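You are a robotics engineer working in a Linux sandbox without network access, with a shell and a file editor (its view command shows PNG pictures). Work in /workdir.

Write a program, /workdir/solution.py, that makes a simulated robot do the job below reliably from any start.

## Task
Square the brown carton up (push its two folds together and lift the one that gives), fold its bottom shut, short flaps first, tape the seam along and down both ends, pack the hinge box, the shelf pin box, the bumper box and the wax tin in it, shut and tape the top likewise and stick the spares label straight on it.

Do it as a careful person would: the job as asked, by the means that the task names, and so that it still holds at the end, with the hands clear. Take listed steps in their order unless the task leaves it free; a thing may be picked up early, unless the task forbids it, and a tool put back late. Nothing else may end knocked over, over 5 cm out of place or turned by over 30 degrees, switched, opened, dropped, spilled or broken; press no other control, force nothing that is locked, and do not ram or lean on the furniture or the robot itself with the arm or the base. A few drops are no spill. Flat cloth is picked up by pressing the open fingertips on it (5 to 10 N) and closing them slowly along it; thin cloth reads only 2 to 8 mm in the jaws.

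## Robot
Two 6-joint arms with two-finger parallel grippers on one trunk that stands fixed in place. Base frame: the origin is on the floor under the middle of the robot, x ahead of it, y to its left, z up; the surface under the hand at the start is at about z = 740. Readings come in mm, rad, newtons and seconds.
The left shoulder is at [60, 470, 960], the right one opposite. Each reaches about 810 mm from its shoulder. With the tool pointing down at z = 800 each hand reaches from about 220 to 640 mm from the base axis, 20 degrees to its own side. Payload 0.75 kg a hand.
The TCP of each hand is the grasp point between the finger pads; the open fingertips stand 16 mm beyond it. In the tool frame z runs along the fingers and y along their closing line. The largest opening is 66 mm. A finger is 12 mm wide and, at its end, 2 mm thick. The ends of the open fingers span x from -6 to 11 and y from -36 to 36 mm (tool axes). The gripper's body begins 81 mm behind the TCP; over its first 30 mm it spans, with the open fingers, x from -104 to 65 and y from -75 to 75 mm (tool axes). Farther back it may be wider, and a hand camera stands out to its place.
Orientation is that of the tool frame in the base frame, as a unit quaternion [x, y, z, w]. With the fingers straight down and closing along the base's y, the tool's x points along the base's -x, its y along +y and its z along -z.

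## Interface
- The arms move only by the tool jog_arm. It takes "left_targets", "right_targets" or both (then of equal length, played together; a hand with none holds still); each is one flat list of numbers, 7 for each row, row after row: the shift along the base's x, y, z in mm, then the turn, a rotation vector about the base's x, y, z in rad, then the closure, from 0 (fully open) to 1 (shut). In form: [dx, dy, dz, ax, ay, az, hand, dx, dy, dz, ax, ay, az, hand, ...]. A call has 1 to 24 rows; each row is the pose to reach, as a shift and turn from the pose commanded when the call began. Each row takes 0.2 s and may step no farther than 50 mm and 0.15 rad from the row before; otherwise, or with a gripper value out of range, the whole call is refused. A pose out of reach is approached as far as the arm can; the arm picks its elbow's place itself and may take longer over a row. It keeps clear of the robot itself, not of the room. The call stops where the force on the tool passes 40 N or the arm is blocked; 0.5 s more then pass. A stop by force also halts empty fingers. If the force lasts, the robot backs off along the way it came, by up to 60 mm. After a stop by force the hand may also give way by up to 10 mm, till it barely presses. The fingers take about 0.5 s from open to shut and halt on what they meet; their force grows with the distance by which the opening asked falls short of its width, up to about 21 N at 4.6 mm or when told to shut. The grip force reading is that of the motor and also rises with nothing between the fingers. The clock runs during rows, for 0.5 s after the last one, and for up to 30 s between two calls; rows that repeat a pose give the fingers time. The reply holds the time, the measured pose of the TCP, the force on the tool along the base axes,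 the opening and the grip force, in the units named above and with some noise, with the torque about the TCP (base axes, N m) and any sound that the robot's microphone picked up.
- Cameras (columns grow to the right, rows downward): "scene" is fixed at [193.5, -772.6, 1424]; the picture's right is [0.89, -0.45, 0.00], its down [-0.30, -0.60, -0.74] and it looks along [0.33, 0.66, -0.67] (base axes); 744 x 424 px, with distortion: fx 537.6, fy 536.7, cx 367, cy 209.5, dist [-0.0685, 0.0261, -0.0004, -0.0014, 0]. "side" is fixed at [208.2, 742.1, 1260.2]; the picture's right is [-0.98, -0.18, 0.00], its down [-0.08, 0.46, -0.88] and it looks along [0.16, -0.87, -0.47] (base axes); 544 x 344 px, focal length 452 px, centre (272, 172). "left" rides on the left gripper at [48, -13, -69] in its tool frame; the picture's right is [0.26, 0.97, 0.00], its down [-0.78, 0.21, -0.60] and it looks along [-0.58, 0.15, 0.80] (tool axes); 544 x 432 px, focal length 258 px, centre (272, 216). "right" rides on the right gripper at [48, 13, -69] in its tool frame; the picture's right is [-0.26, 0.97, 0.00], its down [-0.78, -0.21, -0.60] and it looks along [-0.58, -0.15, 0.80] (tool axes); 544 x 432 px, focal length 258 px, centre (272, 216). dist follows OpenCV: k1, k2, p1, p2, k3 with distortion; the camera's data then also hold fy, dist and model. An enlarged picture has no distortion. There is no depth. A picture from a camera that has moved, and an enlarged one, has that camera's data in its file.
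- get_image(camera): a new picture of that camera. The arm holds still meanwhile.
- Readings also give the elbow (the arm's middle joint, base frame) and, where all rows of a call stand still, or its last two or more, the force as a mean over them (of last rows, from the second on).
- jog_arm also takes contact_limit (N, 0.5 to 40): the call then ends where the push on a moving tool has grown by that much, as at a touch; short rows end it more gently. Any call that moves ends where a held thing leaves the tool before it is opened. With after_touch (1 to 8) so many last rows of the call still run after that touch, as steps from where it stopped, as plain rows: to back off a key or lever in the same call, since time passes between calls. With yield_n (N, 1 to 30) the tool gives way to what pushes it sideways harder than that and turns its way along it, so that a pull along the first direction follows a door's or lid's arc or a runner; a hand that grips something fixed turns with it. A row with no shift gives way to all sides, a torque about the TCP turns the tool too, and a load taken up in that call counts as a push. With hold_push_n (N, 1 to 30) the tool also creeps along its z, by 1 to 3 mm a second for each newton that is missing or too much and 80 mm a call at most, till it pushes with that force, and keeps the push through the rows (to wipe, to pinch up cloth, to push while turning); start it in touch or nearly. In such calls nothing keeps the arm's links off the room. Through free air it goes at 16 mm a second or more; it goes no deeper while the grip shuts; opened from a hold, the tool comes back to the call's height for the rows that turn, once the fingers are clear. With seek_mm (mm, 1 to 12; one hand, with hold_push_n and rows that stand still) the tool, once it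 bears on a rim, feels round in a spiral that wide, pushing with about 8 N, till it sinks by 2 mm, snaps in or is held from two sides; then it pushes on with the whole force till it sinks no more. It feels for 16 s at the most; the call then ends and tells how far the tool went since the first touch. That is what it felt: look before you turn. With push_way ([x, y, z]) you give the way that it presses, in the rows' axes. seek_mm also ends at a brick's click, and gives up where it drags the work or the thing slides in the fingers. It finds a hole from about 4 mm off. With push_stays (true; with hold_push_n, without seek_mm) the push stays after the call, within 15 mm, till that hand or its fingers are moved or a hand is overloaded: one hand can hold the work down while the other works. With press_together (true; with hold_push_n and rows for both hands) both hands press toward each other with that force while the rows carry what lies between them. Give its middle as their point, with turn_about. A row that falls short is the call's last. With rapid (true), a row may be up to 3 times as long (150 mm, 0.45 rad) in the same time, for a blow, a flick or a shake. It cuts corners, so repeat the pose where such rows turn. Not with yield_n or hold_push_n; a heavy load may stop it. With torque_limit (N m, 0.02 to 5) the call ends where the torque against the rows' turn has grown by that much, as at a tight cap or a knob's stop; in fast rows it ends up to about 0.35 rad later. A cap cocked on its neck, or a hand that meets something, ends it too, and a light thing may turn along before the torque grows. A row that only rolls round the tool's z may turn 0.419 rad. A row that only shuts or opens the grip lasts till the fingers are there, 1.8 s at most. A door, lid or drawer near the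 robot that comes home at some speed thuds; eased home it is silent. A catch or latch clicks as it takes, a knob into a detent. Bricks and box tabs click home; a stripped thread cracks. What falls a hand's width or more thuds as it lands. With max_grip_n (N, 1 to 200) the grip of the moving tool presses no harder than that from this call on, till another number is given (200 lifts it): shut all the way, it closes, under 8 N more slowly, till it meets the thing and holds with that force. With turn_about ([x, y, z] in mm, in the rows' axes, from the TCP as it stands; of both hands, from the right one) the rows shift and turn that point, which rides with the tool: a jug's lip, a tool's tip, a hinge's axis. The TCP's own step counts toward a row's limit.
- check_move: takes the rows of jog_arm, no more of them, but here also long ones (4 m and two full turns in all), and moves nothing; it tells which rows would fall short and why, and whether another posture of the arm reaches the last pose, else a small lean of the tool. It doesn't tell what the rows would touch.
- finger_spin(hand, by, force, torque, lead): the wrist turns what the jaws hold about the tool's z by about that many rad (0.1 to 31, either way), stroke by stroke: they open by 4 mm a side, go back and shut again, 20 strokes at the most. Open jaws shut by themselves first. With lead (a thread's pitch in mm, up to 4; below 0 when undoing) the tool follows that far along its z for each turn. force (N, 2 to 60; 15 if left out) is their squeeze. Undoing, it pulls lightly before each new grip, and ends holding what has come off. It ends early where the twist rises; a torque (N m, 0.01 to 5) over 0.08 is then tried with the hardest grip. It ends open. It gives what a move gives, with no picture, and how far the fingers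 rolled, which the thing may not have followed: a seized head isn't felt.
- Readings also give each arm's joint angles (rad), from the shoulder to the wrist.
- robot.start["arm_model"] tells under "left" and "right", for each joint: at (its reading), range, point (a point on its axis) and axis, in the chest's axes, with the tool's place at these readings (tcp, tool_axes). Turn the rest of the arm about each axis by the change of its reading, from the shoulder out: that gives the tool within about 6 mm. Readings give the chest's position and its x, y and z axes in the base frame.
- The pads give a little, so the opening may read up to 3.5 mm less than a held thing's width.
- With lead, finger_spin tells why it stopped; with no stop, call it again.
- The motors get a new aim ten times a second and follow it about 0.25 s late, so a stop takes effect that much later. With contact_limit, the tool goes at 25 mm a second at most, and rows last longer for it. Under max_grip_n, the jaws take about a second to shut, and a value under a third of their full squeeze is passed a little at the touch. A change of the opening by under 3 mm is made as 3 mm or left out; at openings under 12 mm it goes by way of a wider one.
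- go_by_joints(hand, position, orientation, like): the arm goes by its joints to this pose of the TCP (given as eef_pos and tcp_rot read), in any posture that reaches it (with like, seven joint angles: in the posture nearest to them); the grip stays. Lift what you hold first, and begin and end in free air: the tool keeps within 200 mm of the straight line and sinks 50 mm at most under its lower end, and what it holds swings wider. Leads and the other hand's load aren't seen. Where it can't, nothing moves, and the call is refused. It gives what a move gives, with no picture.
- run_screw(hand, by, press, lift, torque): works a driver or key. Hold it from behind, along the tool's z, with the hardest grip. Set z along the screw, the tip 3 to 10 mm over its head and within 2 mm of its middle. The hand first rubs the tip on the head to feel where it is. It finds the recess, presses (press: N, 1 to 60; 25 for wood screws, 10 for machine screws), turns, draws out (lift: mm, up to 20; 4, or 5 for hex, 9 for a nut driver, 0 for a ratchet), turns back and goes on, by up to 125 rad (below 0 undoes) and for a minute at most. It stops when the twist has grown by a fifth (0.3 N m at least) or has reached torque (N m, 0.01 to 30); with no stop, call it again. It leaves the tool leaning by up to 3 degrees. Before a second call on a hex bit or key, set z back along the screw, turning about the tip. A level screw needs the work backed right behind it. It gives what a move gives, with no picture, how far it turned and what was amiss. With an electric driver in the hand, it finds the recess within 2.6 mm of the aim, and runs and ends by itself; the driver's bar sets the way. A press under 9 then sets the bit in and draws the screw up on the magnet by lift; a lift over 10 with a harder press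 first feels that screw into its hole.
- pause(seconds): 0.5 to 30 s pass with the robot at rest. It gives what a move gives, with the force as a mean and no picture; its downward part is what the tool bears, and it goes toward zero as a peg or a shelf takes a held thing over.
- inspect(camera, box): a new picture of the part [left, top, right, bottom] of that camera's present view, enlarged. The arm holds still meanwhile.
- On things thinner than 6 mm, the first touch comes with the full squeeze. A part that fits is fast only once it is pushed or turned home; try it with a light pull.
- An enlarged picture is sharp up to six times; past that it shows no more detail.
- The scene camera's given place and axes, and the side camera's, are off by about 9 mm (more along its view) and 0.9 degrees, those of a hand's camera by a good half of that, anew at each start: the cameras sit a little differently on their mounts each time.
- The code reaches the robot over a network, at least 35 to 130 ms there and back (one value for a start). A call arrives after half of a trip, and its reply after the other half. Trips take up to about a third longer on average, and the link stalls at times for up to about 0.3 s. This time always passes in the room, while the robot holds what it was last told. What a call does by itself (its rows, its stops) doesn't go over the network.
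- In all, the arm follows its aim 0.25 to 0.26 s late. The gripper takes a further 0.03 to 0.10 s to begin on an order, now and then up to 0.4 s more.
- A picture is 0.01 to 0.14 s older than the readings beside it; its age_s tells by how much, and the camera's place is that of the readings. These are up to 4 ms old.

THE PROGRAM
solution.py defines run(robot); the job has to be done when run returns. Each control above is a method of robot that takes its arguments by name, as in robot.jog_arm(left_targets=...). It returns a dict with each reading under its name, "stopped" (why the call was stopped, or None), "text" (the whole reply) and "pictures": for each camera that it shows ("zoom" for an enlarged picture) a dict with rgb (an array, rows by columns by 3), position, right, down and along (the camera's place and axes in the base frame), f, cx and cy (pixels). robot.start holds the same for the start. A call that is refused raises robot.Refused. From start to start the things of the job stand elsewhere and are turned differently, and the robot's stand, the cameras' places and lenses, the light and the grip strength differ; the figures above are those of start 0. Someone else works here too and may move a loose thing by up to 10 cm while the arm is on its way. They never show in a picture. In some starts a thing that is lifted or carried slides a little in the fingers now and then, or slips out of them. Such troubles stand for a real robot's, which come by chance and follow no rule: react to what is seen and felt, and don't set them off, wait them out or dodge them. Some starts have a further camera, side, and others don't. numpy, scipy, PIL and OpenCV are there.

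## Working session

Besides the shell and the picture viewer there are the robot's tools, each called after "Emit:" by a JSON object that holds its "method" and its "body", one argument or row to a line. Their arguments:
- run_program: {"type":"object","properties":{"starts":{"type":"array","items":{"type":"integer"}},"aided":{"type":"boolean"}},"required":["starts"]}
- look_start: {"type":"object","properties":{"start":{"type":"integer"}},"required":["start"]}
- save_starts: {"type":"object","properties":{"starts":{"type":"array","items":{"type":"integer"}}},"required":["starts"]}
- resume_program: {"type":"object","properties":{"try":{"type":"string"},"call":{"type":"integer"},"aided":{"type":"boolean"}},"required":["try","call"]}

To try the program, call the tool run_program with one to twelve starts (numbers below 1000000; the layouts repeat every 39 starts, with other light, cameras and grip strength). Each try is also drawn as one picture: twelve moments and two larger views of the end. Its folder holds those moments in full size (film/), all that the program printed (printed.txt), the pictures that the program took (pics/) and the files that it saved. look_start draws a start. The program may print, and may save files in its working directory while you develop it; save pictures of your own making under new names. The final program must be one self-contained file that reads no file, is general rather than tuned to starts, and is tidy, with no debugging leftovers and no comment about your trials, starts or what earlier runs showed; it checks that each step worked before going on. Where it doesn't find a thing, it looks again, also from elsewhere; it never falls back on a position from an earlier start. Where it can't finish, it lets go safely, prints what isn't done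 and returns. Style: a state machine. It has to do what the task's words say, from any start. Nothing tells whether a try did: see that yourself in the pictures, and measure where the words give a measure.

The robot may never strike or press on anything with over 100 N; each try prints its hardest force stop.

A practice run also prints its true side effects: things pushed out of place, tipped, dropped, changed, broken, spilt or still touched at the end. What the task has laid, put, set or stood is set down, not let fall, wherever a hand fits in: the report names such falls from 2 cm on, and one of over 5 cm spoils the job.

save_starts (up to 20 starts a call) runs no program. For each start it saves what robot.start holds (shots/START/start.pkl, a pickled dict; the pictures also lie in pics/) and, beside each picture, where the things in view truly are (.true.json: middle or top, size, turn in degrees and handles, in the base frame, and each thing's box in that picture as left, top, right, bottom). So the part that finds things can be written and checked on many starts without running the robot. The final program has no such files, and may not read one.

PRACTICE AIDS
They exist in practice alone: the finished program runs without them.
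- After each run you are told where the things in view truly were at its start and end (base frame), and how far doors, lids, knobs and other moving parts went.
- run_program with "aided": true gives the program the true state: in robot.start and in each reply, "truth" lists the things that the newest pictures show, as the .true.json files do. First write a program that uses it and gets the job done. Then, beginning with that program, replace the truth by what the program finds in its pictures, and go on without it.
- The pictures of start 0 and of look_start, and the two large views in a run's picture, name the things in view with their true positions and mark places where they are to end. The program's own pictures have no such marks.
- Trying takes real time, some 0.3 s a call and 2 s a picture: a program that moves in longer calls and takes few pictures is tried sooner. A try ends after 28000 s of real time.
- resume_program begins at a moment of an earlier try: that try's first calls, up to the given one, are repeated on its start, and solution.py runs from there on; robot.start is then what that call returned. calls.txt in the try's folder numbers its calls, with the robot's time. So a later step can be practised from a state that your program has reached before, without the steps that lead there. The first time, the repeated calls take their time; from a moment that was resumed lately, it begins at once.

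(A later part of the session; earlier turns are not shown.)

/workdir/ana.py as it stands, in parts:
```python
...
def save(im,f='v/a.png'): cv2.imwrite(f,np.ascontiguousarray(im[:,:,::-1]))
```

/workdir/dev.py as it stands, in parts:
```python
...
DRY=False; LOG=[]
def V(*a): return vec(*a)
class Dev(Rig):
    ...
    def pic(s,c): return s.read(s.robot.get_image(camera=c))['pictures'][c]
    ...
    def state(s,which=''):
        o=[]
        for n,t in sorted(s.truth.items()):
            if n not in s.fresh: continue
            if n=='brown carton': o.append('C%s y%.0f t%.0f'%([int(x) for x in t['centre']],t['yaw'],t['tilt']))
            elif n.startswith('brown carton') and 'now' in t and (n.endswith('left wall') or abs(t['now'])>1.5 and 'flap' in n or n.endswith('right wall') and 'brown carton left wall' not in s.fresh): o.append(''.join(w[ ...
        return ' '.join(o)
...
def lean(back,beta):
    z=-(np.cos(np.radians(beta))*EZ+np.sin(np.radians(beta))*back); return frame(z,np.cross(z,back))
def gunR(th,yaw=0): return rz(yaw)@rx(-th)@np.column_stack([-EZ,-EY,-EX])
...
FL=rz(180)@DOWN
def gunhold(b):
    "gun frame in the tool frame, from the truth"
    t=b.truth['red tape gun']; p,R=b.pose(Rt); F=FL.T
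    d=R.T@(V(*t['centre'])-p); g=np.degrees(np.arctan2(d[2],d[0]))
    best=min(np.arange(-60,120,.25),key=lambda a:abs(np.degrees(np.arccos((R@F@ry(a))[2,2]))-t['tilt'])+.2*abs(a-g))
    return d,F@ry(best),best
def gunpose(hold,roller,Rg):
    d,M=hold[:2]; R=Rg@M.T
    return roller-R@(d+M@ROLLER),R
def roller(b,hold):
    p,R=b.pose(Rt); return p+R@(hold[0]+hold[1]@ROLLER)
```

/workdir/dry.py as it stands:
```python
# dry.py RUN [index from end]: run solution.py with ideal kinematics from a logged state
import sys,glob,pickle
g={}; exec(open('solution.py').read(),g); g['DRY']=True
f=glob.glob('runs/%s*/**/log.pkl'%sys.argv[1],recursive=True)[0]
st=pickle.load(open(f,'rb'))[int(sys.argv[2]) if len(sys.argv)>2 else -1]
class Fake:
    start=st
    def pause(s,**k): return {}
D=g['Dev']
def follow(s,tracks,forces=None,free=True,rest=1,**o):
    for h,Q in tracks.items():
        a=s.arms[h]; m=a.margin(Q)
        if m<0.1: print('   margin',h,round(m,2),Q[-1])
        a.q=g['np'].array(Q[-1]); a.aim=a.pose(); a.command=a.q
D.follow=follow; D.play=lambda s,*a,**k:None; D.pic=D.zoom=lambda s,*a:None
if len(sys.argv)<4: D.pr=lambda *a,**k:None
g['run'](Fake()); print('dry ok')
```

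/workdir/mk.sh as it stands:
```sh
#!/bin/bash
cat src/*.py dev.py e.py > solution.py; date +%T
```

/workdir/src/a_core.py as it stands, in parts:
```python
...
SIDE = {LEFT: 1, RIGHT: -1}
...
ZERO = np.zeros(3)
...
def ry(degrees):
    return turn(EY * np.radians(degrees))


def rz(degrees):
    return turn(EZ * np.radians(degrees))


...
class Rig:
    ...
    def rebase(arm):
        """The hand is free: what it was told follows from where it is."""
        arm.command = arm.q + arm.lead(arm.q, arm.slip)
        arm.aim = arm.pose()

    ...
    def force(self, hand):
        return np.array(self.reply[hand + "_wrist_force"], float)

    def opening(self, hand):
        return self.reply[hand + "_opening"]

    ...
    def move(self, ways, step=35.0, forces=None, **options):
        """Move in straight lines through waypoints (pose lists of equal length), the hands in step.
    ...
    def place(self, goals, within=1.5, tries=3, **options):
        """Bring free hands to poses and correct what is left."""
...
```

View /workdir/v/a.png

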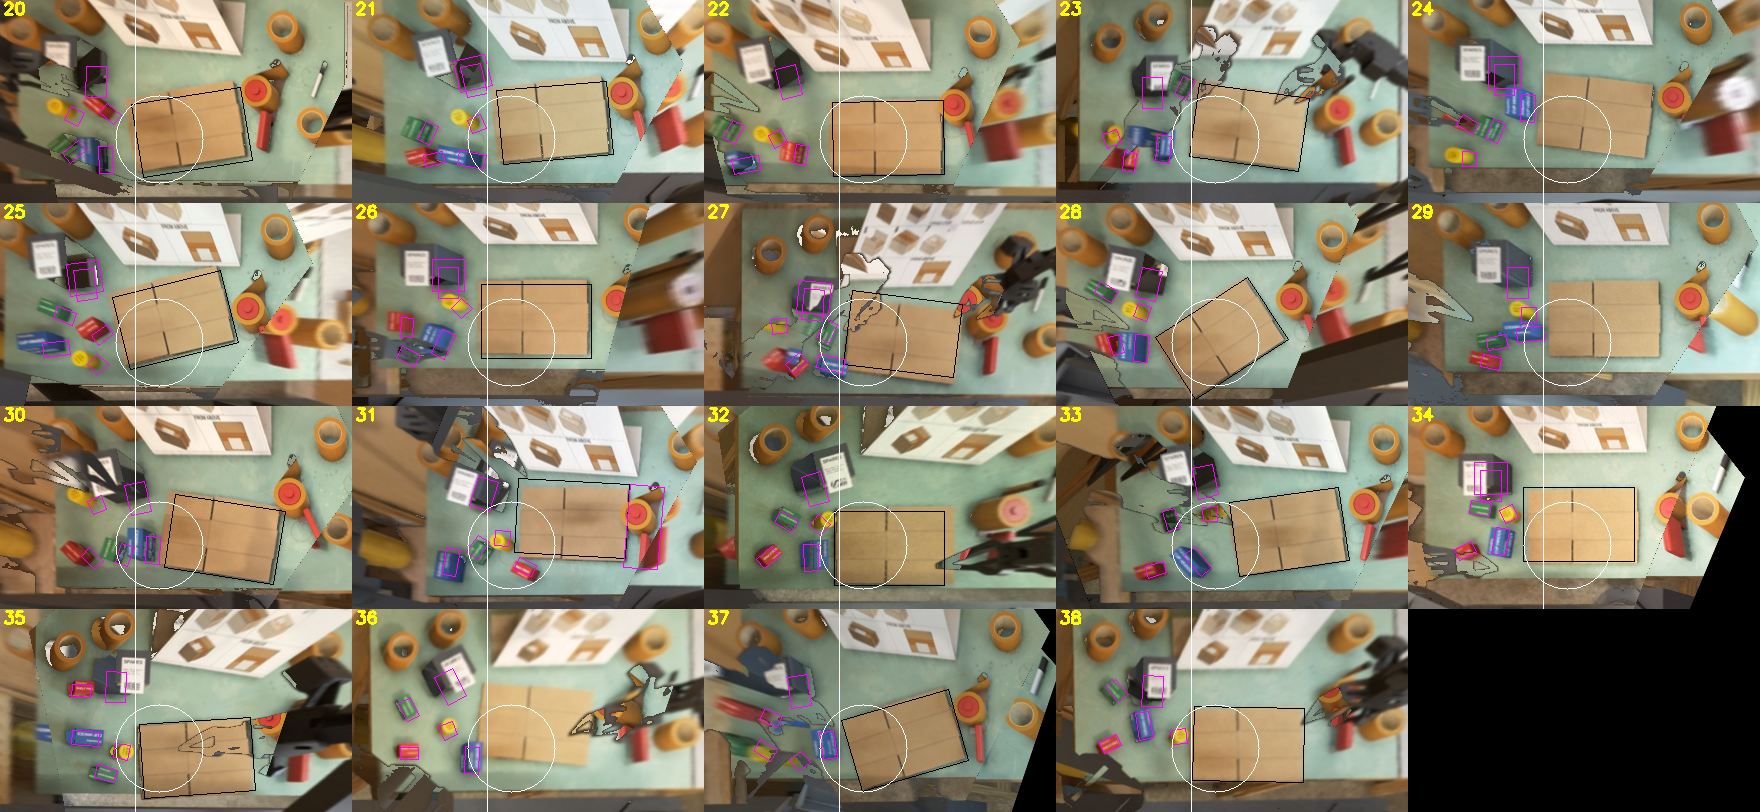

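```bash
cd /workdir
cat > e.py <<'EOF'
def run(robot):
    b=Dev(robot,(0,1)); A=b.arms[Rt]; A.load=V(0,0,3); b.rebase(A)
    c=V(357,-111,928.5); Y=rz(0)
    H=gunhold(b) if not DRY else (V(57,-18,40),FL.T@ry(49.5),49.5); print(H[0::2],A.q)
    def tip(h,x,y,z):
        R=lean(Y@V(0,SIDE[h],0),55); return c+Y@V(x,y,z)-R@V(10,0,16),R
    def at(y,z,th=0): return gunpose(H,c+Y@V(0,y,z),Y@gunR(th))
    def pr(t): print(t,(Y.T@(roller(b,H)-c)).round(),b.force(Rt).round(),b.opening(Rt),gunhold(b)[0].round(),b.force(L).round(),b.state()[:16])
    b.move({L:[tip(L,0,50,0)]},step=10,forces={L:V(0,0,-4)}); b.move({L:[tip(L,0,50,0)]},forces={L:V(0,0,-16)}); pr('anchor')
    b.move({Rt:[at(-190,20,-45),at(-170,-55,-72)]},step=20); b.place({Rt:at(-150,-55,-72)}); pr('pre')
    b.move({Rt:[at(-136,-55,-72)]},step=6,forces={Rt:[ZERO,V(0,5,0)]}); pr('wall')
    for z in (-45,-35,-25,-15,-5): b.move({Rt:[at(-136,z,-72)]},forces={Rt:V(0,5,0)}); pr(z)
    b.move({Rt:[at(-150,-5,-72),at(-140,28,-45),at(-112,28,-15)]},step=15); pr('over')
    b.move({Rt:[at(-112,12,-15)]},step=6,forces={Rt:[ZERO,V(0,0,-6)]}); pr('top')
    for y in range(-92,29,20): b.move({Rt:[at(y,12,-15)]},step=10,forces={Rt:V(0,0,-6)}); pr(y)
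    b.move({Rt:[at(20,40,-15),at(-20,140,-15)]},step=20); pr('up')
    b.move({Rt:[at(-200,100,-15)]}); b.move({L:[tip(L,0,100,70)]}); pr('off')
    b.pic('scene'); b.pic(L)
EOF
./mk.sh; python3 dry.py 063
```

```text
08:43:15
(array([ 57., -18.,  40.]), 49.5) [ 0.5 -0.5  1.8 -0.2  1.1  0.6]
anchor [  -1. -151.   43.] [4. 2. 0.] 21.9 [ 57. -18.  40.] [1. 0. 7.] C[270, -114, 876
pre [   0. -150.  -55.] [4. 2. 0.] 21.9 [ 57. 226.  38.] [1. 0. 7.] C[270, -114, 876
wall [   0. -136.  -55.] [4. 2. 0.] 21.9 [ 48. 222.  28.] [1. 0. 7.] C[270, -114, 876
-45 [  -0. -136.  -45.] [4. 2. 0.] 21.9 [ 50. 212.  31.] [1. 0. 7.] C[270, -114, 876
-35 [   0. -136.  -35.] [4. 2. 0.] 21.9 [ 52. 203.  33.] [1. 0. 7.] C[270, -114, 876
-25 [   0. -136.  -25.] [4. 2. 0.] 21.9 [ 54. 193.  35.] [1. 0. 7.] C[270, -114, 876
-15 [   0. -136.  -15.] [4. 2. 0.] 21.9 [ 56. 184.  38.] [1. 0. 7.] C[270, -114, 876
-5 [   0. -136.   -5.] [4. 2. 0.] 21.9 [ 58. 174.  40.] [1. 0. 7.] C[270, -114, 876
over [  -0. -112.   28.] [4. 2. 0.] 21.9 [ 39. -40.  18.] [1. 0. 7.] C[270, -114, 876
top [   0. -112.   12.] [4. 2. 0.] 21.9 [ 29. -36.   6.] [1. 0. 7.] C[270, -114, 876
-92 [  0. -92.  12.] [4. 2. 0.] 21.9 [ 26. -55.   2.] [1. 0. 7.] C[270, -114, 876
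-72 [  0. -72.  12.] [4. 2. 0.] 21.9 [ 22. -74.  -2.] [1. 0. 7.] C[270, -114, 876
-52 [  0. -52.  12.] [4. 2. 0.] 21.9 [ 19. -94.  -6.] [1. 0. 7.] C[270, -114, 876
-32 [  0. -32.  12.] [4. 2. 0.] 21.9 [  16. -113.  -10.] [1. 0. 7.] C[270, -114, 876
-12 [ -0. -12.  12.] [4. 2. 0.] 21.9 [  12. -132.  -14.] [1. 0. 7.] C[270, -114, 876
8 [-0.  8. 12.] [4. 2. 0.] 21.9 [   9. -152.  -18.] [1. 0. 7.] C[270, -114, 876
28 [ 0. 28. 12.] [4. 2. 0.] 21.9 [   6. -171.  -22.] [1. 0. 7.] C[270, -114, 876
up [ -0. -20. 140.] [4. 2. 0.] 21.9 [  94. -158.   82.] [1. 0. 7.] C[270, -114, 876
off [   0. -200.  100.] [4. 2. 0.] 21.9 [99. 26. 88.] [1. 0. 7.] C[270, -114, 876
dry ok
```

Emit:
{"method": "resume_program", "body": {
  "try": "063_start0",
  "call": 117,
  "aided": true
}}

```text
start 0: the program ran to its end; ended at 247 s after 26 calls; force stops 0; side effects: spares gun is still touched; picture: runs/065_start0/film.png
truly, at the start (base frame, mm): brown carton middle [460.0, -98.0, 742.0], turned -90.0 degrees; hinge box middle [367.0, 90.0, 760.0], turned -70.0 degrees; brown carton inside top [415.0, -98.0, 828.0], turned -90.0 degrees; shelf pin box middle [328.0, 222.0, 755.0], turned 138.0 degrees; bumper box middle [453.0, 215.0, 752.0], turned 140.0 degrees; wax tin middle [465.0, 92.0, 757.0], turned -99.0 degrees; spares label middle [605.0, 142.0, 815.0], turned -90.0 degrees; brown carton back bottom flap middle [366.0, -268.0, 752.0], turned to 0.0 degrees (shut 90.0, open 0.0); brown carton front bottom flap middle [366.0, -98.0, 742.0], turned to 0.0 degrees (shut 90.0, open 0.0); brown carton back wall middle [460.0, -268.0, 752.0], turned to 178.0 degrees (shut 90.0, open 0.0); brown carton left bottom flap middle [370.0, -63.0, 749.0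], turned to 0.0 degrees (shut 90.0, open 0.0); brown carton right bottom flap middle [370.0, -303.0, 745.0], turned to -0.0 degrees (shut 90.0, open 0.0); brown carton left wall middle [460.0, -63.0, 749.0], turned to 2.0 degrees (shut 90.0, open 0.0); brown carton right wall middle [460.0, -303.0, 745.0], turned to 2.0 degrees (shut 90.0, open 0.0); brown carton back top flap middle [554.0, -268.0, 752.0], turned to 0.0 degrees (shut 90.0, open 0.0); brown carton front top flap middle [554.0, -98.0, 742.0], turned to 0.0 degrees (shut 90.0, open 0.0)
truly, at the end (base frame, mm): brown carton middle [268.0, -114.0, 876.0], turned -90.0 degrees; hinge box middle [356.0, 86.0, 760.0], turned -80.0 degrees; brown carton inside top [354.0, -113.0, 921.0], turned -90.0 degrees; shelf pin box middle [328.0, 222.0, 755.0], turned 138.0 degrees; bumper box middle [453.0, 215.0, 752.0], turned 140.0 degrees; wax tin middle [465.0, 92.0, 757.0], turned -99.0 degrees; spares label middle [605.0, 142.0, 815.0], turned -90.0 degrees; brown carton left bottom flap middle [356.0, -32.0, 922.0], turned to 91.7 degrees (shut 90.0, open 0.0); red tape gun middle [361.0, -395.0, 1149.0], turned 94.0 degrees; brown carton left wall middle [354.0, 11.0, 876.0], turned to 91.9 degrees (shut 90.0, open 0.0); brown carton back bottom flap middle [398.0, -107.0, 927.0], turned to 90.3 degrees (shut 90.0, open 0.0); brown carton front bottom flap middle [311.0, -113.0, 927.0], turned to 90.4 degrees (shut 90.0, open 0.0); brown carton back wall middle [441.0, -107.0, 876.0], turned to 88.1 degrees (shut 90.0, open 0.0); brown carton right bottom flap middle [353.0, -189.0, 918.0], turned to 96.8 degrees (shut 90.0, open 0.0); brown carton left top flap middle [354.0, 11.0, 787.0], turned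 to -0.1 degrees (shut 90.0, open 0.0); brown carton back top flap middle [440.0, -107.0, 783.0], turned to 1.1 degrees (shut 90.0, open 0.0)
truly, parts that move: brown carton back bottom flap turns from 90 (shut) to 0 (open) degrees: 0 at the start, 0 to 90.3 on the way, 90.3 at the end; brown carton front bottom flap turns from 90 (shut) to 0 (open) degrees: 0 at the start, 0 to 90.4 on the way, 90.4 at the end; brown carton back wall turns from 90 (shut) to 0 (open) degrees: 178 at the start, 87.9 to 178 on the way, 88.1 at the end; brown carton left bottom flap turns from 90 (shut) to 0 (open) degrees: 0 at the start, 0 to 91.7 on the way, 91.7 at the end; brown carton right bottom flap turns from 90 (shut) to 0 (open) degrees: -0 at the start, -0 to 96.8 on the way, 96.8 at the end; brown carton left wall turns from 90 (shut) to 0 (open) degrees: 2 at the start, 2 to 92.1 on the way, 91.9 at the end; brown carton right wall turns from 90 (shut) to 0 (open) degrees: 2 at the start, 2 to 92.1 on the way, 91.9 at the end; brown carton back top flap turns from 90 (shut) to 0 (open) degrees: 0 at the start, 0 to 3.1 on the way, 1.1 at the end
(array([ 56.9, -18.4,  39.9]), np.float64(49.5)) [ 0.5 -0.5  1.8 -0.2  1.1  0.6]
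anchor [  -1. -151.   43.] [5. 3. 0.] 21.9 [ 57. -18.  40.] [-4.  4. 19.] C[270, -114, 876
pre [  -1. -151.  -55.] [-3.  2. -2.] 21.9 [ 57. -18.  38.] [-3.  3. 18.] C[270, -114, 876
wall [  -1. -134.  -53.] [ 2. -8. -6.] 21.9 [ 56. -19.  38.] [-3.  4. 18.] C[270, -114, 876
-45 [  -2. -134.  -45.] [ -0.  -3. -10.] 21.9 [ 57. -20.  37.] [-2.  2. 18.] C[269, -114, 876
-35 [  -2. -134.  -36.] [-0. -1. -9.] 21.9 [ 57. -19.  37.] [-2.  2. 19.] C[269, -114, 876
-25 [  -3. -134.  -26.] [ 1. -2. -9.] 21.9 [ 57. -20.  37.] [-2.  2. 19.] C[269, -114, 876
-15 [  -3. -134.  -17.] [-1. -2. -9.] 21.9 [ 57. -19.  37.] [-2.  2. 18.] C[269, -114, 876
-5 [  -3. -134.   -7.] [ -0.  -4. -10.] 21.9 [ 57. -19.  37.] [-2.  2. 18.] C[269, -114, 876
over [   2. -113.   26.] [-3. -3. -8.] 21.9 [ 58. -20.  39.] [-1.  3. 19.] C[268, -114, 876
top [  -1. -112.   11.] [ 2. -1.  3.] 21.9 [ 58. -18.  38.] [-2.  1. 18.] C[268, -114, 876
    heard: rip
-92 [  2. -90.   9.] [-2. -2. -1.] 21.9 [ 58. -17.  38.] [-2.  1. 18.] C[268, -114, 876
    heard: rip
-72 [  1. -71.   8.] [-2. -4. -1.] 21.9 [ 58. -17.  38.] [-1.  2. 18.] C[268, -114, 876
    heard: rip
-52 [  2. -51.   9.] [-2. -3. -2.] 21.9 [ 58. -17.  37.] [-2.  1. 19.] C[268, -114, 876
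    heard: rip
-32 [  1. -31.   9.] [-2. -5. -2.] 21.9 [ 59. -17.  38.] [-1.  1. 18.] C[268, -114, 876
    heard: rip
-12 [  1. -12.   9.] [-2. -5. -2.] 21.9 [ 58. -17.  38.] [-2.  1. 19.] C[268, -114, 876
    heard: rip
8 [0. 9. 9.] [-2. -5. -2.] 21.9 [ 58. -16.  38.] [-2.  1. 18.] C[268, -114, 876
    heard: rip
28 [-1. 30.  8.] [-2. -4. -1.] 21.9 [ 58. -17.  38.] [-1.  1. 19.] C[268, -114, 876
    heard: snap
up [ -1. -20. 132.] [ -4.  -5. -10.] 21.9 [ 57. -18.  39.] [-1.  0. 18.] C[268, -114, 876
off [   3. -199.   96.] [5. 2. 0.] 21.9 [ 57. -19.  38.] [ 4. -5. -2.] C[268, -114, 876
```

```bash
cd /workdir && cat > e.py <<'EOF'
def run(robot):
    b=Dev(robot,(0,1)); A=b.arms[Rt]; A.load=V(0,0,3); b.rebase(A)
    c=V(357,-111,928.5); Y=rz(0)
    H=gunhold(b) if not DRY else (V(57,-18,40),FL.T@ry(49.5),49.5); print(H[0::2],A.q)
    def tip(h,x,y,z):
        R=lean(Y@V(0,SIDE[h],0),55); return c+Y@V(x,y,z)-R@V(10,0,16),R
    def at(y,z,th=0): return gunpose(H,c+Y@V(0,y,z),Y@gunR(th))
    def pr(t): DRY or print(t,(Y.T@(roller(b,H)-c)).round(),b.force(Rt).round(),b.opening(Rt),gunhold(b)[0].round(),b.force(L).round(),b.state()[:16])
    b.move({L:[tip(L,0,50,0)]},step=10,forces={L:V(0,0,-4)}); b.move({L:[tip(L,0,50,0)]},forces={L:V(0,0,-16)}); pr('anchor')
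    b.move({Rt:[at(-190,20,-45),at(-170,-55,-65)]},step=20); b.place({Rt:at(-150,-55,-65)}); pr('pre')
    b.move({Rt:[at(-134,-55,-65)]},step=6,forces={Rt:[ZERO,V(0,5,0)]}); pr('wall')
    for F in (7,9,11,13):
        if 'rip' in b.reply.get('text','').replace('grip',''): break
        b.move({Rt:[at(-134,-55,-65)]},forces={Rt:V(0,F,0)}); pr(F); G=F
    print(b.reply['text'][-700:])
    for z in (-45,-35,-25,-15,-5): b.move({Rt:[at(-134,z,-65)]},forces={Rt:V(0,G,0)}); pr(z)
    b.move({Rt:[at(-150,-5,-65),at(-140,28,-45),at(-112,28,-15)]},step=15); pr('over')
    b.move({Rt:[at(-112,12,-15)]},step=6,forces={Rt:[ZERO,V(0,0,-6)]}); pr('top')
    b.move({Rt:[at(20,12,-15)]},step=8,forces={Rt:V(0,0,-6)}); pr('run'); print(b.reply['text'][-300:])
    b.move({Rt:[at(20,40,-15),at(-20,140,-15)]},step=20); pr('up')
    b.move({Rt:[at(-200,100,-15)]}); b.move({L:[tip(L,0,100,70)]}); pr('off')
    b.pic('scene'); b.pic(L)
EOF
./mk.sh; python3 dry.py 063
```

```text
08:46:12
(array([ 57., -18.,  40.]), 49.5) [ 0.5 -0.5  1.8 -0.2  1.1  0.6]
[0.9, 0.3, 6.9]
left_wrist_torque: [-0.1, 0.08, 0.1]
left_opening: 65.5
left_grasp_force: 0.1
left_joint angles: [0.833, 0.45, 0.0, 1.625, 1.267, 0.578, -1.667]
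left_elbow: [184.0, 333.8, 1203.9]
right_eef_pos: [367.8, -334.3, 1164.8]
right_tcp_rot: [0.046, 0.941, 0.099, 0.32]
right_wrist_force: [4.5, 2.4, 0.0]
right_wrist_torque: [0.0, 0.14, 0.07]
right_opening: 21.9
right_grasp_force: 20.2
right_joint angles: [0.511, -0.461, 0.0, 1.815, -0.182, 1.127, 0.63]
right_elbow: [-9.8, -508.9, 1255.0]
right joints allow a turn about the tool's z of: [2.269, -3.665]
chest position: [0.1, -0.1, 960.0]
chest axes: [[1.0, 0.0, 0.0], [0.0, 1.0, 0.0], [0.0, 0.0, 1.0]]
stops so far: 1, the hardest at 42 N
_joint angles: [0.511, -0.461, 0.0, 1.815, -0.182, 1.127, 0.63]
right_elbow: [-9.8, -508.9, 1255.0]
right joints allow a turn about the tool's z of: [2.269, -3.665]
chest position: [0.1, -0.1, 960.0]
chest axes: [[1.0, 0.0, 0.0], [0.0, 1.0, 0.0], [0.0, 0.0, 1.0]]
stops so far: 1, the hardest at 42 N
dry ok
```

Emit:
{"method": "resume_program", "body": {
  "try": "063_start0",
  "call": 117,
  "aided": true
}}

```text
start 0: the program ran to its end; ended at 244 s after 22 calls; force stops 0; side effects: spares gun is still touched; picture: runs/066_start0/film.png
truly, at the start (base frame, mm): brown carton middle [460.0, -98.0, 742.0], turned -90.0 degrees; hinge box middle [367.0, 90.0, 760.0], turned -70.0 degrees; brown carton inside top [415.0, -98.0, 828.0], turned -90.0 degrees; shelf pin box middle [328.0, 222.0, 755.0], turned 138.0 degrees; bumper box middle [453.0, 215.0, 752.0], turned 140.0 degrees; wax tin middle [465.0, 92.0, 757.0], turned -99.0 degrees; spares label middle [605.0, 142.0, 815.0], turned -90.0 degrees; brown carton back bottom flap middle [366.0, -268.0, 752.0], turned to 0.0 degrees (shut 90.0, open 0.0); brown carton front bottom flap middle [366.0, -98.0, 742.0], turned to 0.0 degrees (shut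 90.0, open 0.0); brown carton back wall middle [460.0, -268.0, 752.0], turned to 178.0 degrees (shut 90.0, open 0.0); brown carton left bottom flap middle [370.0, -63.0, 749.0], turned to 0.0 degrees (shut 90.0, open 0.0); brown carton right bottom flap middle [370.0, -303.0, 745.0], turned to -0.0 degrees (shut 90.0, open 0.0); brown carton left wall middle [460.0, -63.0, 749.0], turned to 2.0 degrees (shut 90.0, open 0.0); brown carton right wall middle [460.0, -303.0, 745.0], turned to 2.0 degrees (shut 90.0, open 0.0); brown carton back top flap middle [554.0, -268.0, 752.0], turned to 0.0 degrees (shut 90.0, open 0.0); brown carton front top flap middle [554.0, -98.0, 742.0], turned to 0.0 degrees (shut 90.0, open 0.0)
truly, at the end (base frame, mm): brown carton middle [265.0, -106.0, 876.0], turned -90.0 degrees; hinge box middle [356.0, 86.0, 760.0], turned -80.0 degrees; brown carton inside top [352.0, -106.0, 921.0], turned -90.0 degrees; shelf pin box middle [328.0, 222.0, 755.0], turned 138.0 degrees; bumper box middle [453.0, 215.0, 752.0], turned 140.0 degrees; wax tin middle [465.0, 92.0, 757.0], turned -99.0 degrees; spares label middle [605.0, 142.0, 815.0], turned -90.0 degrees; brown carton left bottom flap middle [354.0, -24.0, 922.0], turned to 91.7 degrees (shut 90.0, open 0.0); red tape gun middle [357.0, -398.0, 1152.0], turned 86.0 degrees; brown carton left wall middle [352.0, 19.0, 876.0], turned to 92.0 degrees (shut 90.0, open 0.0); brown carton back bottom flap middle [396.0, -100.0, 927.0], turned to 90.3 degrees (shut 90.0, open 0.0); brown carton front bottom flap middle [308.0, -106.0, 927.0], turned to 90.4 degrees (shut 90.0, open 0.0); brown carton back wall middle [439.0, -100.0, 876.0], turned to 88.0 degrees (shut 90.0, open 0.0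); brown carton right bottom flap middle [350.0, -182.0, 918.0], turned to 96.8 degrees (shut 90.0, open 0.0); brown carton left top flap middle [352.0, 19.0, 786.0], turned to -0.1 degrees (shut 90.0, open 0.0); brown carton back top flap middle [439.0, -100.0, 783.0], turned to 0.2 degrees (shut 90.0, open 0.0)
truly, parts that move: brown carton back bottom flap turns from 90 (shut) to 0 (open) degrees: 0 at the start, 0 to 90.3 on the way, 90.3 at the end; brown carton front bottom flap turns from 90 (shut) to 0 (open) degrees: 0 at the start, 0 to 90.4 on the way, 90.4 at the end; brown carton back wall turns from 90 (shut) to 0 (open) degrees: 178 at the start, 88 to 178 on the way, 88 at the end; brown carton left bottom flap turns from 90 (shut) to 0 (open) degrees: 0 at the start, 0 to 91.7 on the way, 91.7 at the end; brown carton right bottom flap turns from 90 (shut) to 0 (open) degrees: -0 at the start, -0 to 96.8 on the way, 96.8 at the end; brown carton left wall turns from 90 (shut) to 0 (open) degrees: 2 at the start, 2 to 92 on the way, 92 at the end; brown carton right wall turns from 90 (shut) to 0 (open) degrees: 2 at the start, 2 to 92 on the way, 92 at the end; brown carton back top flap turns from 90 (shut) to 0 (open) degrees: 0 at the start, 0 to 2.9 on the way, 0.2 at the end
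 -7.] 21.9 [ 57. -18.  38.] [ 0.  0. 19.] C[270, -114, 876
wall [  -1. -133.  -54.] [ 2. -9. -7.] 21.9 [ 58. -20.  38.] [-0.  1. 19.] C[269, -113, 876
7 [  -1. -132.  -56.] [ 0. -7. -1.] 21.9 [ 58. -20.  37.] [ 1.  0. 20.] C[268, -113, 876
9 [  -2. -132.  -56.] [-1. -8. -1.] 21.9 [ 58. -20.  37.] [ 0.  0. 19.] C[267, -113, 876
11 [  -5. -131.  -56.] [-2. -8. -1.] 22.0 [ 57. -21.  37.] [-0.  0. 19.] C[267, -113, 876
13 [ -10. -124.  -55.] [ 3. -7. -8.] 22.2 [ 56. -22.  37.] [ 0. -0. 19.] C[265, -106, 876
st_torque: [-0.16, 0.29, 0.03]
left_opening: 65.5
left_grasp_force: 0.0
left_joint angles: [0.871, 0.494, 0.0, 1.548, 1.21, 0.567, -1.583]
left_elbow: [185.0, 321.1, 1196.0]
right_eef_pos: [378.3, -447.1, 939.8]
right_tcp_rot: [0.194, 0.776, 0.519, 0.302]
right_wrist_force: [3.3, -7.2, -7.6]
right_wrist_torque: [-0.82, 0.02, -0.21]
right_opening: 22.2
right_grasp_force: 20.9
right_joint angles: [-0.555, 0.038, 0.0, 2.595, 1.618, 1.222, -1.323]
right_elbow: [120.0, -507.8, 1256.9]
right joints allow a turn about the tool's z of: [4.363, -1.745]
chest position: [-0.0, -0.2, 960.0]
chest axes: [[1.0, 0.0, 0.0002], [0.0, 1.0, 0.0002], [-0.0002, -0.0002, 1.0]]
stops so far: 1, the hardest at 42 N
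-45 [ -14. -123.  -47.] [-0. -5. -8.] 22.6 [ 56. -22.  37.] [ 0.  1. 19.] C[265, -106, 876
-35 [ -14. -122.  -38.] [ 1. -5. -9.] 23.0 [ 56. -24.  37.] [-0.  0. 20.] C[265, -106, 876
    heard: rip
-25 [ -15. -122.  -28.] [ 0. -4. -9.] 23.0 [ 57. -24.  38.] [ 0.  1. 18.] C[265, -106, 876
-15 [ -16. -122.  -18.] [ -0.  -3. -10.] 23.2 [ 56. -23.  38.] [ 0.  1. 18.] C[265, -106, 876
    heard: rip
-5 [ -14. -121.   -6.] [  0.  -4. -10.] 23.2 [ 56. -24.  37.] [ 0.  0. 19.] C[265, -106, 876
over [   1. -111.   26.] [-3. -3. -8.] 21.9 [ 57. -19.  41.] [-1.  1. 17.] C[265, -106, 876
    heard: rip
top [  -1. -110.   11.] [2. 1. 5.] 21.9 [ 57. -18.  41.] [-1.  1. 19.] C[265, -106, 876
    heard: rip, rip, rip
run [-1. 21.  8.] [-2. -4. -2.] 22.0 [ 57. -16.  41.] [-0.  0. 19.] C[265, -106, 876
5, 0.0, 1.672, -0.41, 1.066, 1.148]
right_elbow: [70.2, -458.1, 1265.0]
right joints allow a turn about the tool's z of: [1.92, -4.189]
chest position: [-0.1, -0.1, 960.0]
chest axes: [[1.0, 0.0, 0.0002], [0.0, 1.0, 0.0], [-0.0002, 0.0, 1.0]]
heard: rip, rip, rip
stops so far: 1, the hardest at 42 N
    heard: snap
up [ -3. -19. 132.] [ -5.  -3. -10.] 21.9 [ 56. -18.  41.] [-0.  0. 19.] C[265, -106, 876
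off [   0. -202.  102.] [3. 2. 1.] 21.9 [ 58. -17.  41.] [ 4. -6. -1.] C[265, -106, 876
```

```bash
cd /workdir && grep -c rip runs/05*/printed.txt runs/06*/printed.txt | grep -v ":0"; for r in 060 061; do echo "== $r"; sed -n '/^def run/,$p' runs/${r}_start0/solution.py; cut -c1-130 runs/${r}_start0/printed.txt; done; ls runs/066_start0/pics
```

```text
runs/051_start0/printed.txt:1
runs/053_start0/printed.txt:5
runs/056_start0/printed.txt:1
runs/059_start0/printed.txt:1
runs/061_start0/printed.txt:2
runs/062_start0/printed.txt:1
runs/063_start0/printed.txt:1
runs/065_start0/printed.txt:7
runs/066_start0/printed.txt:5
== 060
def run(robot):
    b=Dev(robot,(0,1)); A=b.arms[Rt]; A.load=V(0,0,3); b.rebase(A)
    c=V(357,-99,928.5); Y=rz(0)
    H=gunhold(b); print(H[2])
    def at(y,z,th=0): return gunpose(H,c+Y@V(0,y,z),Y@gunR(th))
    def pr(t): print(t,(Y.T@(roller(b,H)-c)).round(),b.force(Rt).round(),b.opening(Rt),gunhold(b)[0].round(),b.state()[:20])
    b.move({Rt:[at(-135,25,-25),at(-110,25,-15)]},step=12); pr('over')
    b.zoom('scene',[220,150,400,310])
    b.move({Rt:[at(-105,2,-15)]},step=8,free=False); pr('press')
    b.zoom('scene',[220,150,400,310])
    b.move({Rt:[at(-70,2,-15)]},step=8,free=False); pr('pull')
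    b.move({Rt:[at(-30,16,-15)]},step=8,free=False); pr('light')
    b.zoom('scene',[220,150,400,310])
    b.move({Rt:[at(-20,0,-15),at(0,0,-15)]},step=8,free=False); pr('pull')
    b.zoom('scene',[220,150,400,310])
58.75
Traceback (most recent call last):
  File "solution.py", line 387, in run
    b.move({Rt:[at(-135,25,-25),at(-110,25,-15)]},step=12); pr('over')
    ~~~~~~^^^^^^^^^^^^^^^^^^^^^^^^^^^^^^^^^^^^^^^^^^^^^^^^
  File "solution.py", line 279, in move
    raise Failure(f"the {h} arm cannot reach {np.round(way[-1][0])}")
<run_path>.Failure: the right arm cannot reach [ 371. -295. 1157.]
== 061
def run(robot):
    b=Dev(robot,(0,1)); A=b.arms[Rt]; A.load=V(0,0,3); b.rebase(A)
    c=V(357,-99,928.5); Y=rz(0)
    H=gunhold(b); print(H[2],A.q)
    def at(y,z,th=0): return gunpose(H,c+Y@V(0,y,z),Y@gunR(th))
    def pr(t): print(t,(Y.T@(roller(b,H)-c)).round(),b.force(Rt).round(),b.opening(Rt),gunhold(b)[0].round(),b.state()[:20])
    for th in (-15,-20,-25,-30,-35,-40):
        print(th,A.track([at(-150,40,-40),at(-135,25,th),at(-110,25,th),at(-70,2,th),at(0,2,th)],A.q)[2:,5])
    for th in (-15,-20,-25,-30,-35,-40):
        if A.track([at(-150,40,-40),at(-135,25,th),at(-110,25,th),at(-70,2,th),at(-30,2,th)],A.q)[:,5].max()<3.04: break
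    print(th)
    b.move({Rt:[at(-135,25,th),at(-110,25,th)]},step=12); pr('over')
    b.zoom('scene',[220,150,400,310])
    b.move({Rt:[at(-105,0,th)]},step=8,free=False); pr('press')
    b.move({Rt:[at(-85,0,th)]},step=8,free=False); pr('pull')
    b.move({Rt:[at(-80,17,th),at(-50,17,th)]},step=8,free=False); pr('light')
    b.zoom('scene',[220,150,400,310])
    b.move({Rt:[at(-45,0,th),at(-30,0,th)]},step=8,free=False); pr('pull')
    b.move({Rt:[at(-30,100,th-15),at(-150,150,-45),at(-220,0,-75)]},step=20); pr('off')
    b.zoom('scene',[220,150,400,310])
58.75 [-0.3 -0.5  2.1  0.9  1.2  2.9]
-15 [3.8 3.9 4.1]
-20 [3.7 3.8 4.1]
-25 [3.5 3.7 4. ]
-30 [3.4 3.5 3.9]
-35 [3.2 3.3 3.7]
-40 [3.  3.1 3.5]
-40
over [  -3. -108.   26.] [ 4. -0. -2.] 21.9 [-51.  20.  59.] C[270, -98, 876] y-8
    heard: snap, rip
press [   7. -103.   11.] [ 1. -2.  4.] 21.9 [-52.  18.  59.] C[270, -98, 876] y-8
    heard: rip
pull [  6. -84.  10.] [ 0. -3. -0.] 21.9 [-52.  17.  59.] C[270, -98, 876] y-8
Traceback (most recent call last):
  File "solution.py", line 398, in run
    b.move({Rt:[at(-80,17,th),at(-50,17,th)]},step=8,free=False); pr('light')
    ~~~~~~^^^^^^^^^^^^^^^^^^^^^^^^^^^^^^^^^^^^^^^^^^^^^^^^^^^^^^
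  File "solution.py", line 279, in move
    raise Failure(f"the {h} arm cannot reach {np.round(way[-1][0])}")
<run_path>.Failure: the right arm cannot reach [ 371. -313. 1093.]
180_scene.json
180_scene.png
181_left.json
181_left.png
```

```bash
cd /workdir && for r in 056 057 058 059; do echo "== $r"; sed -n '/^def run/,$p' runs/${r}_start0/solution.py | tail -8; cut -c1-130 runs/${r}_start0/printed.txt; done; ls runs/059_start0/pics runs/061_start0/pics runs/062_start0/pics; python3 - <<'EOF'
from PIL import Image
a=Image.open('runs/066_start0/pics/180_scene.png').crop((200,120,440,340)).resize((720,660),Image.LANCZOS); b=Image.open('runs/066_start0/pics/181_left.png')
import glob
M=Image.new('RGB',(720+544,660)); M.paste(a,(0,0)); M.paste(b,(720,0)); M.save('v/a.png')
EOF
```

```text
== 056
    for y in (-134,-126,-120,-114,-108,-102):
        b.move({Rt:[at(y,-55,th)]},step=8,free=False); pr(y)
    for z in (-48,-40,-32,-24,-16,-8,0,6):
        b.move({Rt:[at(-104,z,th)]},step=8,free=False); pr('up')
    b.zoom('scene',[240,190,380,310])
    b.move({Rt:[at(-104,10,th),at(-100,2,0)]},step=8,free=False); pr('round')
    b.move({Rt:[at(-60,2,0)]},step=8,free=False); pr('over')
    b.zoom('scene',[240,170,400,310])
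pre [  -5. -192.  -10.] [-2. -3. -7.] 21.9 [-72.  18.  12.] C[270, -114, 876] y-
tilt [  -1. -171.  -33.] [ 2.  4. -2.] 21.9 [-72.  18.  12.] C[270, -114, 876] y-
pre [   5. -150.  -51.] [ 0.  1. -6.] 21.9 [-72.  17.  12.] C[270, -114, 876] y-
-134 [   0. -136.  -55.] [-2. -6. -5.] 21.9 [-72.  19.  12.] C[270, -114, 876] y-
-126 [   2. -133.  -57.] [-3. -7. -5.] 21.9 [-72.  19.  12.] C[270, -114, 876] y-
-120 [   3. -127.  -56.] [-2. -8. -4.] 22.2 [-71.  22.  11.] C[270, -114, 876] y-
-114 [   3. -122.  -57.] [-3. -7. -5.] 22.4 [-72.  23.  12.] C[270, -114, 876] y-
-108 [   3. -116.  -56.] [-2. -8. -5.] 23.0 [-71.  25.  12.] C[270, -114, 876] y-
-102 [   3. -111.  -56.] [-2. -8. -5.] 23.4 [-70.  27.  12.] C[270, -114, 876] y-
up [   3. -110.  -48.] [ 2. -1. -8.] 23.4 [-70.  27.  11.] C[269, -114, 876] y-
up [   3. -109.  -39.] [ 1. -2. -9.] 23.4 [-71.  28.  12.] C[269, -114, 876] y-
up [   2. -110.  -32.] [ 1. -1. -9.] 23.4 [-70.  28.  12.] C[269, -114, 876] y-
up [   2. -110.  -24.] [ 1. -2. -8.] 23.4 [-70.  28.  12.] C[269, -114, 876] y-
up [   2. -110.  -16.] [ 2. -2. -9.] 23.4 [-70.  28.  12.] C[269, -114, 876] y-
up [   2. -110.   -8.] [-0. -1. -8.] 23.4 [-70.  27.  12.] C[269, -114, 876] y-
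up [   2. -109.   -0.] [-0. -1. -8.] 23.4 [-71.  27.  12.] C[269, -114, 877] y-
up [   2. -109.    6.] [ 1. -2. -8.] 23.4 [-70.  28.  12.] C[269, -114, 876] y-
    heard: rip
round [   4. -105.    5.] [-2. -7. -5.] 23.4 [-70.  27.  11.] C[269, -114, 876] y-
over [  6. -72.   7.] [-0. -9. -2.] 25.8 [-68.  38.  11.] C[269, -113, 876] y-
== 057
    b.move({Rt:[(V(370,-480,1120),b.pose(Rt)[1])]})
    b.sweep({Rt:Q[0]}); H=gunhold(b); pr(H[2])
    b.place({Rt:at(-150,-55,th)}); pr('pre')
    for y in (-134,-128,-122,-116,-110):
        b.move({Rt:[at(y,-55,th)]},step=8,free=False); pr(y)
    for z in (-48,-40,-32,-24,-16,-8,0):
        b.move({Rt:[at(-112,z,th)]},step=8,free=False); pr('up')
    b.zoom('scene',[240,190,380,310])
-58.5
-0.4023026681331312 [[ 0.6  0.7  2.7 -1.5  2.6  1.1]
 [ 1.   0.9  2.4 -1.4  2.5  0.8]
 [ 1.   0.6  2.4 -1.7  2.5  0.4]
 [ 1.   0.6  2.4 -2.2  2.5 -0.2]]
Traceback (most recent call last):
  File "solution.py", line 389, in run
    b.sweep({Rt:Q[0]}); H=gunhold(b); pr(H[2])
    ~~~~~~~^^^^^^^^^^^
  File "solution.py", line 310, in sweep
    raise Failure("an arm did not get to its posture")
<run_path>.Failure: an arm did not get to its posture
== 058
    b.move({Rt:[(V(370,-480,1120),b.pose(Rt)[1])]})
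    b.sweep({Rt:Q[0]}); H=gunhold(b); pr(H[2])
    b.place({Rt:at(-150,-55,th)}); pr('pre')
    for y in (-134,-128,-122,-116,-110):
        b.move({Rt:[at(y,-55,th)]},step=8,free=False); pr(y)
    for z in (-48,-40,-32,-24,-16,-8,0):
        b.move({Rt:[at(-112,z,th)]},step=8,free=False); pr('up')
    b.zoom('scene',[240,190,380,310])
59.5
-0.4255449239161937 [[-0.4 -0.5  2.  -2.6 -1.2 -0.3]
 [ 0.2 -0.5  2.2 -2.8 -0.9  0.2]
 [ 0.3 -0.5  1.9 -3.  -1.1  0.4]
 [ 0.8 -0.2  1.6 -3.5 -1.4  0.8]]
58.5 [ -17. -257.    4.] [ 5. -1. -2.] 21.9 [-54.  19.  60.] C[270, -114, 876] y-
pre [  -0. -150.  -56.] [-5.  1. -7.] 21.9 [-51.  20.  59.] C[270, -114, 876] y-
-134 [   2. -136.  -54.] [-4. -3. -7.] 21.9 [-52.  20.  59.] C[270, -114, 876] y-
-128 [   3. -134.  -56.] [-5. -4. -7.] 21.9 [-52.  19.  60.] C[270, -114, 876] y-
-122 [   4. -132.  -57.] [-4. -5. -7.] 21.9 [-51.  21.  59.] C[270, -114, 876] y-
-116 [   5. -128.  -58.] [-5. -6. -6.] 22.0 [-51.  21.  59.] C[270, -114, 876] y-
-110 [   3. -122.  -59.] [-4. -6. -6.] 22.4 [-50.  23.  59.] C[270, -114, 876] y-
up [   2. -121.  -53.] [-2. -3. -7.] 22.4 [-51.  24.  59.] C[269, -114, 876] y-
up [   2. -120.  -44.] [-0. -2. -8.] 22.6 [-51.  24.  60.] C[269, -114, 876] y-
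up [   2. -120.  -35.] [-1. -3. -9.] 22.6 [-51.  24.  60.] C[269, -114, 876] y-
up [   3. -120.  -30.] [ 0. -3. -8.] 22.6 [-50.  24.  59.] C[269, -114, 876] y-
up [   4. -120.  -19.] [-2. -3. -8.] 22.6 [-51.  24.  60.] C[269, -114, 876] y-
up [   5. -120.  -11.] [-3. -4. -9.] 22.6 [-51.  25.  59.] C[269, -114, 876] y-
up [   3. -120.   -2.] [-4. -4. -8.] 22.6 [-51.  25.  60.] C[269, -114, 876] y-
== 059
    b.sweep({Rt:Q[0]}); H=gunhold(b); pr(H[2])
    b.place({Rt:at(-160,-45,th)}); pr('pre')
    for y in (-140,-134,-130,-126,-122,-118,-114):
        b.move({Rt:[at(y,-45,th)]},step=8,free=False); pr(y)
    for z in (-35,-25,-15,-5):
        b.move({Rt:[at(-116,z,th)]},step=8,free=False); pr('up')
    b.move({Rt:[at(-150,40,-40)]},step=8,free=False); pr('off')
    b.zoom('scene',[240,190,380,310])
59.5
0.5117531318544026 [[-0.9  0.3  2.2  1.2  1.6  2. ]
 [-0.8  0.3  2.4  1.4  1.4  1.8]
 [-0.7  0.   2.5  1.4  1.5  2.1]]
58.75 [ -18. -216.   -5.] [ 0. -1. -2.] 21.9 [-53.  19.  59.] C[270, -114, 876] y-
pre [  -2. -161.  -44.] [ 0. -2. -2.] 21.9 [-52.  19.  59.] C[270, -114, 876] y-
-140 [   1. -141.  -46.] [ 2. -4. -7.] 21.9 [-52.  18.  59.] C[270, -114, 876] y-
-134 [   3. -136.  -46.] [ 2. -5. -8.] 21.9 [-52.  19.  59.] C[270, -114, 876] y-
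-130 [   7. -135.  -45.] [ 1. -6. -5.] 21.9 [-52.  19.  58.] C[270, -112, 876] y-
-126 [   6. -131.  -45.] [ 2. -6. -8.] 21.9 [-51.  19.  59.] C[269, -106, 876] y-
    heard: rip
-122 [   7. -128.  -45.] [ 0. -5. -2.] 21.9 [-52.  20.  58.] C[269, -101, 876] y-
-118 [   7. -124.  -45.] [ 2. -6. -6.] 21.9 [-52.  20.  58.] C[270, -98, 876] y-8
-114 [   8. -121.  -46.] [ 2. -8. -6.] 21.9 [-52.  20.  58.] C[269, -96, 877] y-8
up [   6. -121.  -38.] [ 1. -2. -9.] 21.9 [-52.  20.  58.] C[269, -96, 878] y-8
up [   7. -121.  -27.] [ 0. -3. -9.] 21.9 [-52.  20.  58.] C[269, -96, 878] y-8
up [   6. -121.  -17.] [-2. -3. -9.] 21.9 [-52.  20.  58.] C[269, -96, 877] y-8
up [   5. -120.   -9.] [ 1. -1. -9.] 21.9 [-51.  20.  58.] C[269, -95, 878] y-8
off [   1. -152.   39.] [-0. -1. -7.] 21.9 [-52.  20.  59.] C[270, -98, 876] y-8
runs/059_start0/pics:
174_zoom.json
174_zoom.png

runs/061_start0/pics:
177_zoom.json
177_zoom.png

runs/062_start0/pics:
187_zoom.json
187_zoom.png
```

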